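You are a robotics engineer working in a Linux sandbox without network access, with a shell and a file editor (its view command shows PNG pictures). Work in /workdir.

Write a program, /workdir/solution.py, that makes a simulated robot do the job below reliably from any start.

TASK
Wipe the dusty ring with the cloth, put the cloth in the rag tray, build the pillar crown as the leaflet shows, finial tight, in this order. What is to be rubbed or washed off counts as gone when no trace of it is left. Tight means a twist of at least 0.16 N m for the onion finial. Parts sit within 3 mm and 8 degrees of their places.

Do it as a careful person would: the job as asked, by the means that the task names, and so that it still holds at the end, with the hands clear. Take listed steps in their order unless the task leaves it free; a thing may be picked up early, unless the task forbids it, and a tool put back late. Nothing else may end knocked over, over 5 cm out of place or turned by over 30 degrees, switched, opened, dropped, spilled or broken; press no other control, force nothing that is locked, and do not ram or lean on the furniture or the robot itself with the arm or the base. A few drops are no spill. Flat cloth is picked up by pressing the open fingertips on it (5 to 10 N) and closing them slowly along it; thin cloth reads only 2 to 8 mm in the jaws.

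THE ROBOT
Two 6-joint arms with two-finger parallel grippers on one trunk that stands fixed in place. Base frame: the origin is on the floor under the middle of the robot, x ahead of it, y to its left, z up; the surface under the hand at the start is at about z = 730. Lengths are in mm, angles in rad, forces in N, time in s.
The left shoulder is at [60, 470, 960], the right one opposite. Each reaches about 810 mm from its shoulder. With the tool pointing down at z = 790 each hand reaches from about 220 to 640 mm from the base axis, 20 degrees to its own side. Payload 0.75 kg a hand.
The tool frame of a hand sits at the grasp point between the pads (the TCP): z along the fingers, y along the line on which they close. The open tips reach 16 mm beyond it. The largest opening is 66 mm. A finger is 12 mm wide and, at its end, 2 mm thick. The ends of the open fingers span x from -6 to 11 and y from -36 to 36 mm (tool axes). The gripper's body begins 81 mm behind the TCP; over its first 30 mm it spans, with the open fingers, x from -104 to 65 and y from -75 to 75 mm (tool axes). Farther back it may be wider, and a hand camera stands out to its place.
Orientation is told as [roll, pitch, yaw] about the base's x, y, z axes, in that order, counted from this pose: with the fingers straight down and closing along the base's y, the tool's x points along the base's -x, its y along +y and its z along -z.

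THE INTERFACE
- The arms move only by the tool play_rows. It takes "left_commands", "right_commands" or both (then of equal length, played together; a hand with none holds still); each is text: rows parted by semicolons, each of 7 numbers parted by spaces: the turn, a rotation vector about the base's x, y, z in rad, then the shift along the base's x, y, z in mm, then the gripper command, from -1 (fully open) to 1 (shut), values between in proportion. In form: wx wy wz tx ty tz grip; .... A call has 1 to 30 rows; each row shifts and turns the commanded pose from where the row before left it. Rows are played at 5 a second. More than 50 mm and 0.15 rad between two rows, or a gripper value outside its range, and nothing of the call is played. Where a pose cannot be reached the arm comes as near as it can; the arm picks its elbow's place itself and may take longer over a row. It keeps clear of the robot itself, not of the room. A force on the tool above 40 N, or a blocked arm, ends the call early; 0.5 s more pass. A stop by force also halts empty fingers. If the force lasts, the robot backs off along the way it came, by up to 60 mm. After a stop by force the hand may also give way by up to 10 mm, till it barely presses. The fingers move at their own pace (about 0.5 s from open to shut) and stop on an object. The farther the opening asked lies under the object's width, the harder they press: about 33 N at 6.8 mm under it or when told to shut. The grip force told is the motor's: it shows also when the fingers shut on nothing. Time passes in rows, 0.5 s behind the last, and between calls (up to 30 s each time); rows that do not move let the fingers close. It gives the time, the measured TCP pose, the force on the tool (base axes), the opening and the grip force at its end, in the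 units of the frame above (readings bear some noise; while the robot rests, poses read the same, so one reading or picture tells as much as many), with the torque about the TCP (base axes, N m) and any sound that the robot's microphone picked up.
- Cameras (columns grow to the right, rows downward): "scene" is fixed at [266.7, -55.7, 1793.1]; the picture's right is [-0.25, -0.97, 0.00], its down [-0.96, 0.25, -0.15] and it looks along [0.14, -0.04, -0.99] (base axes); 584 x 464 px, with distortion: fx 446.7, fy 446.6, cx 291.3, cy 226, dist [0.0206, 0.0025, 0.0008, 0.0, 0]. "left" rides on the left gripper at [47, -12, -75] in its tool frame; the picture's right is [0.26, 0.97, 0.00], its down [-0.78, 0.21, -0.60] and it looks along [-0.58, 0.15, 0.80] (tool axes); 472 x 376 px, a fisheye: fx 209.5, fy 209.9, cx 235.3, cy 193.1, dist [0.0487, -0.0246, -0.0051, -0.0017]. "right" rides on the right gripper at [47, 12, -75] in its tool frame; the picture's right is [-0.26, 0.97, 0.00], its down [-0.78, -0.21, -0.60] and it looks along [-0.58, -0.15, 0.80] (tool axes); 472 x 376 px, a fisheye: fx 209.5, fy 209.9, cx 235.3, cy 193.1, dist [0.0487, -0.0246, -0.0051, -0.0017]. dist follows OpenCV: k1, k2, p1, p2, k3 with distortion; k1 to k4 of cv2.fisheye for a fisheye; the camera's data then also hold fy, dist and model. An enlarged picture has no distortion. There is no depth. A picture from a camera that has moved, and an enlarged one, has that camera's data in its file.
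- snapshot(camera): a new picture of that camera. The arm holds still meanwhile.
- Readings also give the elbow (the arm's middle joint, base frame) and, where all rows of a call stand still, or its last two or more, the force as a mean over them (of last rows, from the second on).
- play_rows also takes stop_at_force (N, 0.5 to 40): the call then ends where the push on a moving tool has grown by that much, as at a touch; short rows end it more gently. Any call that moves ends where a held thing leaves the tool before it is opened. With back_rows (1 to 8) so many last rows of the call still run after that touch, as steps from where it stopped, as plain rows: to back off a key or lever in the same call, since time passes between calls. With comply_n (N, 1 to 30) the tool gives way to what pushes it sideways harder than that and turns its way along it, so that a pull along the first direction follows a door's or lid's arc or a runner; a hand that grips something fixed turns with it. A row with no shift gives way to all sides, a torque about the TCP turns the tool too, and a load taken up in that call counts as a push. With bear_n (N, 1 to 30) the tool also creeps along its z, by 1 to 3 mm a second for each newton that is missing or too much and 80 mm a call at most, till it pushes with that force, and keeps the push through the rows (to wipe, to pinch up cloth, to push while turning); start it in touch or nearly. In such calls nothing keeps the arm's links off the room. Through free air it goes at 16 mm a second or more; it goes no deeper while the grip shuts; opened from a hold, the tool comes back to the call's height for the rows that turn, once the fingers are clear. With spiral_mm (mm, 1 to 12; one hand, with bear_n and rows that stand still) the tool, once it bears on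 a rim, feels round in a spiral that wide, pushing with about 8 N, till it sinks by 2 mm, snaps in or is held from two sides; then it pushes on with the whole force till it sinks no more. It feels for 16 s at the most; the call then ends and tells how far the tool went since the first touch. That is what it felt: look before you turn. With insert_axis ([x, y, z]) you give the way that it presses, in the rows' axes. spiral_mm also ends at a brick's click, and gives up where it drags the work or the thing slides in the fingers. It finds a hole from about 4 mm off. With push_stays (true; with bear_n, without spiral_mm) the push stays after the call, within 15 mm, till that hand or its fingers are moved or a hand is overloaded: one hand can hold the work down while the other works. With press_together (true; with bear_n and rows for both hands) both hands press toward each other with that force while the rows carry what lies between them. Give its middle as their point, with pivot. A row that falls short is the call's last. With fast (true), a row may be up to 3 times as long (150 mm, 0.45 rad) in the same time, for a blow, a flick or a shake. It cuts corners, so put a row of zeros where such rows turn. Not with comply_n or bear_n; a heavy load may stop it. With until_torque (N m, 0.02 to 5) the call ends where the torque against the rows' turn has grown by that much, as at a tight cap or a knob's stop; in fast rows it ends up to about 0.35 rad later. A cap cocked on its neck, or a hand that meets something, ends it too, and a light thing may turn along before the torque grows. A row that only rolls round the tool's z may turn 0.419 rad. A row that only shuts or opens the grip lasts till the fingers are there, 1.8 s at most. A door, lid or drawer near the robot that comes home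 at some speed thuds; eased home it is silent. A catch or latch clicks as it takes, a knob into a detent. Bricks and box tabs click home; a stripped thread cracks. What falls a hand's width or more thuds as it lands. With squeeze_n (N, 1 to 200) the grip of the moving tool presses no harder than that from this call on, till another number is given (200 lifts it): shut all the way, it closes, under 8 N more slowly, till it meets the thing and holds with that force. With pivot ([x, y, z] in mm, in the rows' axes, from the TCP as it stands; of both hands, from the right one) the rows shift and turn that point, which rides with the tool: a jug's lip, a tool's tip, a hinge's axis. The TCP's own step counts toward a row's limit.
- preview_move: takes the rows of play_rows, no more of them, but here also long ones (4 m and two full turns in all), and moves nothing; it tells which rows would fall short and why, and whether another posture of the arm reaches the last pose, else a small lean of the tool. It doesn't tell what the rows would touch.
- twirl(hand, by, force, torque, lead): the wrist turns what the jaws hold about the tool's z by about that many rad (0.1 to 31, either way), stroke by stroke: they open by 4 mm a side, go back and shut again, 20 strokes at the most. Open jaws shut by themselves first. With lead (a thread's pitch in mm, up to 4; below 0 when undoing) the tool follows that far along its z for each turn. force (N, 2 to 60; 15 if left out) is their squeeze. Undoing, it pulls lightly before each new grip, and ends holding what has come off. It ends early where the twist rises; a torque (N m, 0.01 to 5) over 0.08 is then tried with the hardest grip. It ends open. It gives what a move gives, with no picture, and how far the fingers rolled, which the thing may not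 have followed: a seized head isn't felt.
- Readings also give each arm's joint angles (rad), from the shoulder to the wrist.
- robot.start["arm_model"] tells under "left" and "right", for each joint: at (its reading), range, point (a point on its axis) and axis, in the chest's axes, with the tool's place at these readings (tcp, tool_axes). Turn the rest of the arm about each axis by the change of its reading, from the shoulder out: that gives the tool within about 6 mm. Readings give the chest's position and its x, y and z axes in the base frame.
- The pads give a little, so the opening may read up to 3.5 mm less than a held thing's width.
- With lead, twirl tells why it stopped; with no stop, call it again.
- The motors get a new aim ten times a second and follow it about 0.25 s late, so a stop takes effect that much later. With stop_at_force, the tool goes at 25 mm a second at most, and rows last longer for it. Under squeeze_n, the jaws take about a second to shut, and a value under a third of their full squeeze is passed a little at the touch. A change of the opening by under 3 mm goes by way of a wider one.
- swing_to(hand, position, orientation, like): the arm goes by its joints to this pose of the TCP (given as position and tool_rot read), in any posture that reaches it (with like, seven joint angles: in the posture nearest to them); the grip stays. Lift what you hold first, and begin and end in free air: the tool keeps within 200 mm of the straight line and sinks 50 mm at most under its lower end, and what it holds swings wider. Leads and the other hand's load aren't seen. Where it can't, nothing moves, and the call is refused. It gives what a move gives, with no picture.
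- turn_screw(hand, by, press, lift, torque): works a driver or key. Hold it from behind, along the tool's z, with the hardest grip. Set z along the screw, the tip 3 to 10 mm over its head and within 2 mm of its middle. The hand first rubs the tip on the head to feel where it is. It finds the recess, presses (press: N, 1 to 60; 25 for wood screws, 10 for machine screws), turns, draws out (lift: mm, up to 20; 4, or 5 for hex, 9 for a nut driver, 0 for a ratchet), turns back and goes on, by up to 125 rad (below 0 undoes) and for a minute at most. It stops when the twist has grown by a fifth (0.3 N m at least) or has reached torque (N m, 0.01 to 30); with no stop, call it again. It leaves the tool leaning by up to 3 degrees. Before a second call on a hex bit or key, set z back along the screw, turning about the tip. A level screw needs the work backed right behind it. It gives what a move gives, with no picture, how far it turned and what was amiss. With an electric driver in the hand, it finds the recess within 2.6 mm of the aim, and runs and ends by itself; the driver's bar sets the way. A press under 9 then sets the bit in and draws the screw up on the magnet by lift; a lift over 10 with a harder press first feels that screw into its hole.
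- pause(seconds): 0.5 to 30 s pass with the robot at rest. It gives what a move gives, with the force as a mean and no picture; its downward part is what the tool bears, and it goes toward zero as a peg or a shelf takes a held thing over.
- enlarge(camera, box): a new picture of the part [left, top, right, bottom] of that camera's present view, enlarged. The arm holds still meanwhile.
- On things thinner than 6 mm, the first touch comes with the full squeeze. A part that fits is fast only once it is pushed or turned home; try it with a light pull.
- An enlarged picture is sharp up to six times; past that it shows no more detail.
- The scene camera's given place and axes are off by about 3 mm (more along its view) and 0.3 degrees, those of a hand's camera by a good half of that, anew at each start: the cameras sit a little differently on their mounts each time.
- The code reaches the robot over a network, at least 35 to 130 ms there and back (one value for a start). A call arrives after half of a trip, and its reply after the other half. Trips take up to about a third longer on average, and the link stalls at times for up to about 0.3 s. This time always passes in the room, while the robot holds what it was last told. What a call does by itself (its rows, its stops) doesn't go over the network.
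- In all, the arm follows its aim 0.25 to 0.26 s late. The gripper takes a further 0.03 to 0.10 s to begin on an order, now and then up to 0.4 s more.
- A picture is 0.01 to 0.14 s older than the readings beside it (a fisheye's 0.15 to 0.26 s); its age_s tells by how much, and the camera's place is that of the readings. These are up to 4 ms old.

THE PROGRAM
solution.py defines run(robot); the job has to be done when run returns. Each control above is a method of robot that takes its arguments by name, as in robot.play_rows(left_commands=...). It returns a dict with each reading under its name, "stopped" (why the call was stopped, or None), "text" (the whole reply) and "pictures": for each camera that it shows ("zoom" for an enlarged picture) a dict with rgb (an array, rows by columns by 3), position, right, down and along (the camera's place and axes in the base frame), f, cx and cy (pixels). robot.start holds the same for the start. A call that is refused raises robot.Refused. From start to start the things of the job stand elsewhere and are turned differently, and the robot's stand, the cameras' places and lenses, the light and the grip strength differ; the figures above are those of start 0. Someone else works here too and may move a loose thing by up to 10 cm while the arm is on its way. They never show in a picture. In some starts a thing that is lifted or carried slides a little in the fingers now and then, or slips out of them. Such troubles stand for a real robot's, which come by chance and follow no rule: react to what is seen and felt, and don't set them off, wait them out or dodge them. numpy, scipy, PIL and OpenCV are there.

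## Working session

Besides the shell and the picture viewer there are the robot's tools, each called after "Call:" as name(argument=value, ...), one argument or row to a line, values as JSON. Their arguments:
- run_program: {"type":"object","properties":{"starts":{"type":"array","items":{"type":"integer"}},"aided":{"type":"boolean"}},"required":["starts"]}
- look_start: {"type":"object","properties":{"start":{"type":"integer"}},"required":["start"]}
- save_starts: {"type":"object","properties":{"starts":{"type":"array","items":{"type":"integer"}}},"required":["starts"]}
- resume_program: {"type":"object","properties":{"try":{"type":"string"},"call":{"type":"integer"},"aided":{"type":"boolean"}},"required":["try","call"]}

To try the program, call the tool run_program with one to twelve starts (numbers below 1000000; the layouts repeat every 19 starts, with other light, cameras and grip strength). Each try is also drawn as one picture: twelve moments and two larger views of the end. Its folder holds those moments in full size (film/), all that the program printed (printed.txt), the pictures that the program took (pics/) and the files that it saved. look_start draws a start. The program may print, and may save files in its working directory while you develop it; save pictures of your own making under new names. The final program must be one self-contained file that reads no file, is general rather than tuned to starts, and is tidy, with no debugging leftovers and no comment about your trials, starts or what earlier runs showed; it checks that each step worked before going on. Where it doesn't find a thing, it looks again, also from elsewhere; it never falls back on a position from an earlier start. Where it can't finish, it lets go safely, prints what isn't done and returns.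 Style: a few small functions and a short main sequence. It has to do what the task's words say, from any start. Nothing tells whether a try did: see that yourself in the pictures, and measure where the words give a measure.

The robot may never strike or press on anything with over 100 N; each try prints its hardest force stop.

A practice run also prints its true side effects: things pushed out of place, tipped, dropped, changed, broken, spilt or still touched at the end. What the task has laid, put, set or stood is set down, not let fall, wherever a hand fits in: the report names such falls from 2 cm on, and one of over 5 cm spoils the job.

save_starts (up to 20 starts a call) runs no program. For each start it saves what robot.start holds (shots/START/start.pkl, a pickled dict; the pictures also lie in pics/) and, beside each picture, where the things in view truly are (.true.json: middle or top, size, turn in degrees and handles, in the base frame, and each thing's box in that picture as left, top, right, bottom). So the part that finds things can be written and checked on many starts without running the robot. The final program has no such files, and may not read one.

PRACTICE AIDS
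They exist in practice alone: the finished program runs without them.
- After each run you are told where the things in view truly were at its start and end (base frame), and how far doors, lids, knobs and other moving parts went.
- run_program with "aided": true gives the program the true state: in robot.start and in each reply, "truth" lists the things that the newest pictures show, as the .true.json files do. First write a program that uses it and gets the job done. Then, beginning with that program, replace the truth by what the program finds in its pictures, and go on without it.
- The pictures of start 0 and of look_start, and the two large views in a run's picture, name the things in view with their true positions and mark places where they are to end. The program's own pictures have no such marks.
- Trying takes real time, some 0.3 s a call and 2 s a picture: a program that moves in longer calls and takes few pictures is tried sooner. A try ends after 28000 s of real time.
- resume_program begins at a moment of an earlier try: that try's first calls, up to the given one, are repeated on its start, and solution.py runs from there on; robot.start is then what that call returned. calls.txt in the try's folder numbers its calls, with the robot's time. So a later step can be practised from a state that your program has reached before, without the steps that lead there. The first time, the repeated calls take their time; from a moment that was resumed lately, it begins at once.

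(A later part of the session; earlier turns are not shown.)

```bash
cd /workdir; cat src/h_build.py src/i_cloth.py src/j_main.py; cat dev/harness.py dev/z6.py dev/z7.py dev/mock.py dev/mk.sh
```

```text
# ---------------------------------------------------------------- building

BUILD_REACH, SCREW_REACH = 680, 525  # from the left shoulder to the pillar
WRIST_END = 2.85


def plan_slide(bench, reach):
    """The best stance at the pillar, the shift that brings it within reach, and the ground that the plate sweeps."""
    plate, best = bench.plate, (np.inf, None, None, None)
    holds = [ideal_hold(Part('pillar', GLOBE, 74), tilt) for tilt in (58, 68)]
    shifts = grid(300, 12, EX, EY)
    distance = norm(level(plate.centre + shifts - bench.left.shoulder))
    for shift in shifts[(distance < reach - 5) & (distance > reach - 25)]:
        swept = [plate._replace(centre=plate.centre + shift * t, radius=8) for t in np.linspace(0.1, 1, 10)]
        rims = [polygon(box_corners(block, BOARD)[:4], 6)[0] for block in swept]
        if gap_to(bench.board, rims[-1]).max() > 5 or gap_to(bench.tray, np.array(rims)).min() < 5:
            continue
        blockers = in_the_way(bench, swept)
        effort = norm(shift) / 60 + 5 * len(blockers)
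        blocks = [block for block in obstacles(bench, pillar=False) if all(block.centre is not part.pose[0] for part in blockers)]
        for arm in bench.arms if effort < best[0] else ():
            stance = best_stance(bench, arm, upright(plate.centre), holds, WIDE_OPEN, blocks, shift, back=60)
            best = min(best, (effort + stance.cost, stance, shift, swept), key=cost_of)
    if best[1] is None:
        raise Trouble('no way to slide the plate within reach')
    return best[1:]


def in_the_way(bench, swept):
    return [part for part in bench.loose() if min(gap_to(block, part.block().centre) for block in swept) < part.block().radius]


def slide_plate(bench, reach):
    """If the pillar is too far from the left shoulder, take hold of it and slide its plate nearer."""
    while norm(level(bench.plate.centre - bench.left.shoulder)) > reach + 8:
        stance, shift, swept = plan_slide(bench, reach)
        blockers = in_the_way(bench, swept)
        if blockers:
            relay(bench, blockers[0], BUILD_TILTS[0], swept)
            continue
        arm, back = stance.arm, -55 * unit(level(stance.rotation[:, 2]))
        take_turn(bench, arm)
        arm.opening = WIDE_OPEN
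        travel(bench, arm, arm.solve(aim(stance, upright(bench.plate.centre))[0] + back + UP * 30, stance.rotation))
        p = aim(stance, upright(sight_stack(bench, arm, 16)[0]))[0]
        arm.move(p + back * 0.7, step=10)
        arm.move(p, step=8)
        arm.grip(0)
        if arm.width < 20:
            raise Trouble('the fingers did not close on the pillar')
        start = arm.pose()[0]
        arm.shift(shift, 8)
        bench.move_plate(bench.plate.centre + arm.pose()[0] - start)
        arm.grip(WIDE_OPEN)
        arm.shift(back + UP * 20)
        sight_stack(bench, arm, 16)


def sight_stack(bench, arm, reach, view=None):
    """Note where the pillar stands; returns the pose of its foot."""
    foot = sight(view or past_hand(bench, arm), 'pillar', bench.stack(), upright(bench.plate.centre), reach, 0.003)
    bench.move_plate(foot[0])
    return foot


def line_up(bench, part, seat, aside):
    """Hold a part over the pillar, or aside from it, and look at both; returns the stance and the pillar's foot."""
    arm, hover = part.holder, STUD_TOP + 16
    stance = best_stance(bench, arm, upright(bench.plate.centre, BOARD + seat), [part.pose], opening_for(part),
                         obstacles(bench, pillar=False), UP * (hover - seat))
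    if stance.hold is None:
        raise Trouble('the pillar is out of reach')
    take_turn(bench, arm)
    p, R = aim(stance, upright(bench.plate.centre, BOARD + hover))
    travel(bench, arm, arm.solve(p - R[:, 0] * aside, R))
    view = arm.look()
    check_hold(part, view)
    view.hide(place_points(compose(arm.pose(), part.pose), part.solid.hull))
    foot = sharpen(bench.robot, view, bench.stack(part is not bench.finial), [sight_stack(bench, arm, 14, view)],
                   [2, 2, 2, 0.006, 0.006, 0.006], focus=cuboid((-25, 25), (-25, 25), (PILLAR_TOP - 25, STUD_TOP)))
    return stance._replace(hold=part.pose), foot


def along(pose, height):
    return compose(pose, (UP * height, np.eye(3)))


def height_over(part, foot):
    return compose(part.holder.pose(), part.pose)[0][2] - foot[0][2]


def feel_down(part, stance, foot, entry, depth):
    """Lower a held part to where its hole begins and on by depth, feeling round for the way if it meets a rim."""
    arm = part.holder
    for height in (18, 11, 4):
        arm.move(*aim(stance, along(foot, entry + height)), step=4)
    arm.press(5)
    if height_over(part, foot) > entry - depth:
        arm.press(6, spiral_mm=4)
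        arm.press(11)
    if height_over(part, foot) > entry - depth:
        raise Trouble('the %s does not go on' % part.name)


def thread(bench, ring):
    """Lower the held ring over the pillar to its seat."""
    arm, seat = ring.holder, bench.stack_height()
    stance, foot = line_up(bench, ring, seat, 0)
    feel_down(ring, stance, foot, PILLAR_TOP - ring.solid.bore, 9)
    if height_over(ring, foot) > seat + 12:
        arm.shift(UP * (seat + 8 - height_over(ring, foot)), 8)
    arm.press(7)
    say('seat', height_over(ring, foot) - seat)
    if height_over(ring, foot) > seat + 8:
        raise Trouble('the %s sticks on the pillar' % ring.name)
    ring.fitted = True
    let_go(ring, None, ring.solid.height + 20)


def fit(bench, ring):
    """Put the next ring on the pillar; the bright one goes on wide side up."""
    if ring.solid is NARROW_RING:
        flip(bench, ring)
    fetch(bench, ring, BUILD_TILTS)
    thread(bench, ring)


def roll_to(arm, goal, step=0.14, **options):
    """Turn the wrist's last joint alone; tells whether something stopped it."""
    path = np.linspace(arm.q, np.r_[arm.q[:5], goal], int(abs(goal - arm.q[5]) / step) + 2)[1:]
    reply = arm.play(arm.rows(list(path)), **options)
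    say('roll', goal, options, 'q5', arm.q[5], 'T', reply['left_ft_torque'], 'F', arm.force, 'p', arm.pose()[0], 'w', arm.width, reply['left_finger_force'])
    return bool(reply['stopped'])


def start_finial(bench, finial):
    """Set the finial on the stud and turn it until the thread holds it."""
    arm = bench.left
    slide_plate(bench, SCREW_REACH)
    fetch(bench, finial, [0])
    stance, foot = line_up(bench, finial, PILLAR_TOP, 48)
    for height in (18, 11, 4):
        arm.move(*aim(stance, along(foot, STUD_TOP + height)), step=4)
    arm.press(4)
    say('height', height_over(finial, foot))
    bench.robot.snapshot(camera='left')
    roll_to(arm, -WRIST_END, bear_n=3, until_torque=0.1)
    say('height', height_over(finial, foot))
    finial.pose, finial.holder, finial.fitted = compose(arm.pose(), finial.pose), None, True


def regrip(bench, finial):
    """Let go of the finial, wind the wrist back, and take hold again squarely on its axis."""
    arm = bench.left
    arm.grip(WIDE_OPEN)
    roll_to(arm, WRIST_END)
    arm.rest(3)
    finial.pose = sight(past_hand(bench, arm), finial.name, FINIAL, upright(finial.pose[0], finial.pose[0][2]), 6, 0.003)
    R = arm.pose()[1]
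    arm.move(finial.pose[0] + UP * (finial.pinch + 4), align(R[:, 2], -UP) @ R, step=3)
    arm.grip(0, squeeze_n=10)


def tighten(bench, finial):
    arm = bench.left
    for _ in range(12):
        regrip(bench, finial)
        if roll_to(arm, -WRIST_END + 0.5, until_torque=0.08):
            break
    bench.robot.snapshot(camera='left')
    arm.grip(0, squeeze_n=200)
    for _ in range(6):
        roll_to(arm, arm.q[5] - 0.04, 0.015)
        if abs(arm.rest(3)['left_ft_torque'][2]) > 0.27:
            break
    bench.robot.snapshot(camera='left')
    arm.grip(WIDE_OPEN)
    arm.shift(UP * 60)


# ---------------------------------------------------------------- the cloth

def check_cloth(arm):
    if not 0.8 < arm.width < 15:
        raise Trouble('the cloth is not in the fingers')


def pick_cloth(bench):
    """Press the open fingertips on the cloth, close them along it and lift it."""
    arm, place = bench.right, bench.cloth.centre
    R = tool(np.degrees(np.arctan2(*(place - arm.shoulder)[1::-1])), 0)
    arm.opening = WIDE_OPEN
    travel(bench, arm, arm.solve(level(place, TABLE + 90), R))
    arm.move(level(place, TABLE + 30), step=12)
    arm.rest(8, bear_n=6)
    arm.play([np.zeros(6)] * 8, np.linspace(WIDE_OPEN, 0, 8), bear_n=6)
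    arm.shift(UP * 160, 25)
    check_cloth(arm)
    bench.cloth, bench.cloth_taken, bench.cloth_holder = None, True, arm


def sheen(ring):
    """How strongly the held ring's side mirrors its surroundings; dust blurs that."""
    arm = ring.holder
    view = arm.look()
    check_hold(ring, view)
    pose = compose(arm.pose(), ring.pose)
    view = view.enlarge(arm.robot, place_points(pose, ring.solid.hull))
    eye = place_points(invert(pose), view.eye)
    arcs = [[heading(np.degrees(np.arctan2(eye[1], eye[0])) + a) * r + UP * z for a in range(-54, 55, 3)]
            for r, z in ((30, 4), (30, 8), (25.8, 15), (21.3, 21))]
    shades = np.log(sample(view.smooth, view.project(place_points(pose, np.array(arcs)))).mean(-1) + 10)
    return np.abs(np.diff(shades, 2)).mean()


def wipe(bench, ring):
    """Rub the cloth round and round the ring, which the left hand holds, until it is past changing."""
    left, right = bench.arms
    pose = present(bench, ring)
    offset = pose[0] - compose(left.pose(), ring.pose)[0]
    if not bench.cloth_holder:
        right.move(*facing(bench, pose, 100))
        pick_cloth(bench)
    travel(bench, right, right.solve(*facing(bench, pose, 100)))
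    shines = [sheen(ring)]
    for batch in range(3):
        p, R = compose(left.pose(), ring.pose)
        right.move(*facing(bench, (p + offset, R), -7))
        circles = [30 * min(1, k / 3, (30 - k) / 2) * R @ heading(36 * k) for k in range(31)]
        right.play(np.c_[np.zeros((30, 3)), np.diff(circles, axis=0)])
        right.move(*facing(bench, pose, 100), step=25)
        check_cloth(right)
        left.rest(1)
        shines.append(sheen(ring))
    say('shines', np.round(np.array(shines) * 100))
    bench.wiped = True


def stow_cloth(bench):
    """Lay the cloth along the diagonal of the tray."""
    arm, tray = bench.right, bench.tray
    pose = level(tray.centre, BOARD + 22), turn(UP * tray.yaw)
    holds = [(UP * 16, tool(0, tilt).T) for tilt in (0, 12, 24)]
    blocks = [block for block in obstacles(bench) if block is not tray]
    stance = best_stance(bench, arm, pose, holds, WIDE_OPEN, blocks, UP * 80, range(45, 360, 90))
    if stance.hold is None:
        raise Trouble('the tray is out of reach')
    take_turn(bench, arm)
    travel(bench, arm, arm.solve(*aim(stance, above(pose, 90))))
    check_cloth(arm)
    arm.move(*aim(stance, pose), step=12)
    arm.grip(WIDE_OPEN)
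    arm.shift(UP * 110, 20)
    bench.cloth_holder, bench.stowed = None, True


# ---------------------------------------------------------------- the job

def get_clear(bench):
    """Note what has slipped out of the fingers, and take both hands up out of the way."""
    left, right = bench.arms
    for part in bench.parts:
        if part.holder and not part.fills(part.holder.width):
            part.holder = part.pose = None
    for arm in (right, left):
        if not bench.load(arm):
            arm.grip(WIDE_OPEN)
        if norm(left.pose()[0] - right.pose()[0]) < 120:
            arm.shift(-arm.pose()[1][:, 2] * 70)
        if arm.pose()[0][2] < 940:
            arm.move(*arm.pose(raised(arm, arm.q, 940)), step=12)
        travel(bench, arm, overview(arm))


def recover(bench):
    get_clear(bench)
    survey(bench)


def persist(bench, step, *things):
    """Try a step until it works, taking stock anew after each failure."""
    for attempt in range(5):
        try:
            if attempt:
                recover(bench)
            return step(bench, *things)
        except (Trouble, bench.robot.Refused) as trouble:
            reason = trouble
    raise Trouble(reason)


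# ---- dev harness
import pickle,time,os,traceback
np.set_printoptions(precision=1,suppress=True,linewidth=200)
class Rec:
    def __init__(s,r): s.r=r; s.Refused=r.Refused; s.start=r.start; s.log=[]; s.t=0; s.truth=[]
    def __getattr__(s,n):
        def f(**k):
            o=getattr(s.r,n)(**k)
            s.log.append((n,k,o)); s.t=o.get('t',s.t)
            if o.get('truth') and n=='snapshot': s.truth=o['truth']
            if o.get('stopped'): say('STOP',o['stopped'])
            if n in('twirl',): say(k,[l for l in o['text'].split('\n') if not l.startswith(('right_','chest'))])
            return o
        return f
RB=[None]; DEPTH=[0]; T0=time.time()
def say(*a):
    open('log.txt','a').write('%4d %5.0f '%(len(RB[0].log),RB[0].t)+'  '*DEPTH[0]+' '.join(str(x) for x in a)+'\n')
def _overlay(view,solid,pose,tag):
    im=cv2.resize(view.rgb[...,::-1].astype(np.uint8),None,fx=2,fy=2,interpolation=cv2.INTER_CUBIC)
    for u in view.project(posed_outline(solid,pose,view.eye)[0]):
        if view.shows(u): cv2.circle(im,(int(round(u[0]*2+.5)),int(round(u[1]*2+.5))),1,(255,0,255),-1)
    cv2.imwrite('ov_%03d_%s.jpg'%(len(RB[0].log),tag),im)
_locate=locate
def locate(view,solid,guesses,*a,**k):
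    r=_locate(view,solid,guesses,*a,**k)
    if view.fisheye or k.get('tries',3)!=2:
        tag='r%dh%d'%(solid.radius,solid.height)
        ax=r.pose[1][:,2]
        say('fit',tag,'q%.2f'%r.quality,r.pose[0],'moved',r.pose[0]-guesses[0][0],'lean',np.degrees(ax[:2]),_true(solid,r.pose)); _overlay(view,solid,r.pose,tag)
    return r
SOLIDS='WIDE_RING NARROW_RING FLIPPED_RING BAND GLOBE FINIAL'.split()
def _enc(v):
    if isinstance(v,Arm): return ('@arm',v.side)
    if isinstance(v,Block): return ('@block',tuple(v))
    if isinstance(v,Solid): return ('@solid',[n for n in SOLIDS if globals()[n] is v][0])
    return v
def checkpoint(b):
    st={'bench':{k:_enc(v) for k,v in vars(b).items() if k not in('robot','left','right','arms','rings','finial','parts')},
        'parts':[{k:_enc(v) for k,v in vars(p).items()} for p in b.parts],
        'arms':[{k:({x:y for x,y in v.items() if x!='rgb'} if k=='lens' else v) for k,v in vars(a).items() if k!='robot'} for a in b.arms],'n':len(RB[0].log)}
    pickle.dump(st,open('state_%03d.pkl'%len(RB[0].log),'wb'))
def restore(robot,st):
    init=Arm.__init__
    def fake(self,robot,side): vars(self).update(st['arms'][side=='right']); self.robot=robot
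    Arm.__init__=fake; b=Bench(robot); Arm.__init__=init
    def dec(v):
        if type(v) is tuple and len(v)==2 and isinstance(v[0],str) and v[0][0]=='@':
            return {'@arm':lambda x:getattr(b,x),'@block':lambda x:Block(*x),'@solid':lambda x:globals()[x]}[v[0]](v[1])
        return v
    vars(b).update({k:dec(v) for k,v in st['bench'].items()})
    for p,d in zip(b.parts,st['parts']): vars(p).update({k:dec(v) for k,v in d.items()})
    return b
def _wrap(name):
    g=globals()[name]
    def f(*a,**k):
        if isinstance(a[0],Bench): checkpoint(a[0])
        say(name,*[getattr(x,'name',None) or getattr(x,'side',None) or ('cost %.1f %s tilt %.0f az %.0f'%(x.cost,x.arm.side,angle(x.rotation[:,2],-UP),np.degrees(np.arctan2(-x.rotation[1,0],-x.rotation[0,0]))) if isinstance(x,Stance) else x if isinstance(x,(np.ndarray,int,float)) else '') for x in a[1:]]); DEPTH[0]+=1
        try: return g(*a,**k)
        except Trouble as e: say('TROUBLE',e); raise
        finally: DEPTH[0]-=1
    globals()[name]=f
for _n in 'survey calibrate pick set_down relay thread slide_plate wipe pick_cloth stow_cloth flip start_finial tighten recover present fit'.split():
    if _n in globals(): _wrap(_n)
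def _wm(name):
    g=getattr(Arm,name)
    def f(self,p,*a,**k):
        n=len(RB[0].log); g(self,p,*a,**k); say(name,self.side[0],p,'err',self.pose()[0]-p,'calls',len(RB[0].log)-n,'F',self.force,'w',self.width)
    setattr(Arm,name,f)
_wm('move')
def _true(solid,pose):
    c=pose[0]+pose[1][:,2]*(74.5 if solid.height==149 else solid.height/2)
    T=[t for t in RB[0].truth if 'centre' in t and 'size' in t and (solid.height==149)==('plate' in t['name']) and abs(t['size'][2]-solid.height)<3]
    if not T: return ''
    t=min(T,key=lambda t:norm(c-t['centre'])); return 'vs true %s tilt %s'%(c-t['centre'],t.get('tilt'))
def sharpen(robot,view,solid,guesses,spread,frame=np.eye(3),focus=None):
    pose=guesses[0]; view=view.enlarge(robot,place_points(pose,solid.hull if focus is None else focus))
    r=max((refine(view,solid,g,spread,frame,(10,7,5,3,3)) for g in guesses),key=lambda f:f.score); tag='Zr%dh%d'%(solid.radius,solid.height)
    say(' zoom q%.2f'%r.quality,r.pose[0],'moved',r.pose[0]-pose[0],'lean',np.degrees(r.pose[1][:2,2]),_true(solid,r.pose)); _overlay(view,solid,r.pose,tag)
    return r.pose
_press=Arm.press
def _pr(self,*a,**k):
    p=self.pose()[0]; r=_press(self,*a,**k); say('press',a[0],k,'went',self.pose()[0]-p,'F',self.force,'w',self.width,[l for l in r['text'].split('\n') if not l.startswith(('left','right','chest','t:','stopped'))]); return r
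Arm.press=_pr
def dev(robot,main):
    RB[0]=robot=Rec(robot)
    try: main(robot)
    except Trouble as e: print('TROUBLE',e)
    except Exception as e: say(traceback.format_exc()); print('CRASH',repr(e))
    finally: pickle.dump((robot.start,robot.log),open('rec.pkl','wb')); say('end; real %.0f s'%(time.time()-T0))
def begin(robot):
    if 'STATE' in globals():
        import base64; st=pickle.loads(base64.b64decode(STATE)); robot.log+=[('old',{},{})]*globals().get('AT',st['n']); b=restore(robot,st)
        if 'left_position' in robot.start:
            for a in b.arms: a.read(robot.start)
        return b
    b=Bench(robot); find_board(b,View(robot.start['pictures']['scene'])); b.right.swing(PARK)
    for a in b.arms: calibrate(b,a)
    survey(b); return b
def main(robot):
    b=begin(robot)
    persist(b,slide_plate,BUILD_REACH)
    for part in b.rings:
        if not part.fitted: persist(b,fit,part)
    persist(b,start_finial,b.finial); tighten(b,b.finial)
    travel(b,b.left,PARK)
def run(robot): dev(robot,main)
def main(robot):
    b=begin(robot)
    start_finial(b,b.finial); tighten(b,b.finial)
    travel(b,b.left,PARK)
def run(robot): dev(robot,main)
# offline mock: python3 dev/mock.py layouts...   (runs solution.py's run() with ideal motion and stubbed vision)
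import sys,os,pickle,json,time,shutil
sys.argv,ARGS=sys.argv[:1],sys.argv[1:]
exec(open('/workdir/dev/truebench.py').read().split("if __name__")[0])
_tb=true_bench
TB={int(s):_tb(int(s)) for s in ARGS}
src=open('/workdir/solution.py').read().replace('# ---- dev harness','exec(STUBS)\n# ---- dev harness')
STUBS='''
def locate(view,solid,guesses,*a,**k): return Sighting(50,.5,guesses[len(guesses)//2] if len(guesses)>4 and a[-1] is not None and len(a)>2 else guesses[0])
def refine(view,solid,pose,*a,**k): return Sighting(50,.5,pose)
def calibrate(b,a): a.swing(PARK)
def find_board(b,v): M.b=b; b.board=Block(*M.T.board)
def survey(b):
    for a in b.arms: a.opening=0; a.swing(overview(a))
    if b.plate is None:
        b.tray,b.plate,b.cloth=[Block(*x) for x in (M.T.tray,M.T.plate,M.T.cloth)]
        for p,t in zip(b.parts,M.T.parts): p.pose=t.pose
_V=View.__init__; _C={}
def _vi(self,picture,pose=None,camera='scene'):
    if not _C: _V(self,picture,pose,camera); _C.update(vars(self))
    vars(self).update(_C); self.covers=[]; self.camera=camera; self.clear=self.clear.copy()
    if pose: self.eye,self.axes=pose
View.__init__=_vi
'''
class Mock:
    Refused=RuntimeError
    def __init__(s,n):
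        s.start=Fake(n).start; s.T=TB[n]; s.t=0; s.b=None; s.A={a.side:a for a in s.T.arms}; s.w={'left':66.,'right':66.}
        s.cmd={k:a.forward(a.q+a.ahead) for k,a in s.A.items()}; s.q={k:a.q for k,a in s.A.items()}; s.low=[]; s.holding={}
    def reply(s):
        o={'t':s.t,'stopped':None,'text':'','pictures':{}}
        for k,a in s.A.items(): o.update({k+'_joint angles':np.insert(s.q[k],2,0),k+'_position':a.forward(s.q[k])[0],k+'_width':s.w[k],k+'_wrist_force':[0,0,0],k+'_ft_torque':[0,0,.3],k+'_finger_force':30})
        return o
    def snapshot(s,camera): return {'pictures':{camera:s.start['pictures'][camera]}}
    def enlarge(s,camera,box): assert box[2]>box[0] and box[3]>box[1]; return {'pictures':{'zoom':s.start['pictures']['scene']}}
    def twirl(s,hand,**k): s.t+=20; s.w[hand]=50; return dict(s.reply(),text='the twist rose',stopped='twist')
    def pause(s,seconds): s.t+=seconds; return s.reply()
    def play_rows(s,**k):
        side='left' if 'left_commands' in k else 'right'; a=s.A[side]; arm=getattr(s.b,side); b=s.b
        rows=np.array([r.split() for r in k[side+'_commands'].split(';')],float); assert 1<=len(rows)<=30; s.t+=len(rows)*.2+.6
        for r in rows:
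            assert norm(r[3:6])<=50 and (norm(r[:3])<=.15) and -1<=r[6]<=1,r
            s.cmd[side]=s.cmd[side][0]+r[3:6],turn(r[:3])@s.cmd[side][1]
            q=a.solve(*s.cmd[side]); assert q is not None,('unreachable',s.cmd[side][0])
            if q[4]<.25 or abs(q[3])>3 or abs(q[5])>3: s.low.append((len(G['RB'][0].log),'wrist',round(q[4],2)))
            if b.plate:
                pts=arm.body(q-arm.ahead,np.vstack(G['fingers'](s.w[side])+G['PALM']+b.load(arm)))
                room=G['clearance']([x for x in G['obstacles'](b,pillar=False)[:4]],pts)
                other=b.arms[side=='left']; op=other.body(other.q,np.vstack(G['PALM'])); gap=norm(arm.body(q,np.vstack(G['PALM']))[::3,None]-op[::2]).min()
                if room<0 or gap<24: s.low.append((len(G['RB'][0].log),round(room),round(gap)))
        held=[p for p in b.parts if p.holder is arm]
        if k.get('bear_n') and held:
            foot=compose(a.forward(q-arm.ahead),held[0].pose)[0]
            floor=BOARD+(b.stack_height() if norm(level(foot-b.plate.centre))<9 else 0)
            s.cmd[side]=s.cmd[side][0]-UP*min(foot[2]-floor,80 if k.get('spiral_mm') else 3.2*len(rows)),s.cmd[side][1]; q=a.solve(*s.cmd[side])
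        s.q[side]=q-arm.ahead; w=(1-r[6])*33; p=a.forward(s.q[side])[0]
        if w>=s.w[side] or w>30: s.holding[side]=0
        if w<5 and not s.holding.get(side):
            near=[(norm(p-(compose(x.holder.pose(),x.pose) if x.holder else x.pose)[0]-UP*x.pinch*.5),2*np.interp(x.pinch,*x.solid.profile().T[::-1])-1.5) for x in b.parts if x.pose]
            if b.plate: near+=[(norm(p-level(b.plate.centre,820))+5,24.5)]
            if b.cloth: near+=[(norm(p-level(b.cloth.centre,760)),2.5)]
            d,ww=min(near+[(45,0)]); s.holding[side]=ww
        s.w[side]=max(w,s.holding.get(side,0))
        if k.get('until_torque'):
            s.n=getattr(s,'n',0)+1
            if s.n>6: return dict(s.reply(),stopped='torque')
        return s.reply()
for n in TB:
    d='/tmp/mock%d'%n; shutil.rmtree(d,ignore_errors=True); os.makedirs(d); os.chdir('/workdir'); M=Mock(n); os.chdir(d)
    G={'STUBS':STUBS,'M':M}; t0=time.time(); exec(compile(src,'/workdir/solution.py','exec'),G); G['_overlay']=lambda *a:0
    G['run'](M); L=open('log.txt').read()
    print(n,'t %.0f calls %d cpu %.0f'%(M.t,len(G['RB'][0].log),time.time()-t0),'relays',L.count('relay'),'low',{k:(r,g) for k,r,g in M.low})
    if 'Traceback' in L: print(L[L.index('Traceback'):][-500:])
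#!/bin/bash
cat /workdir/src/[a-y]_*.py "$@" > /workdir/solution.py
```

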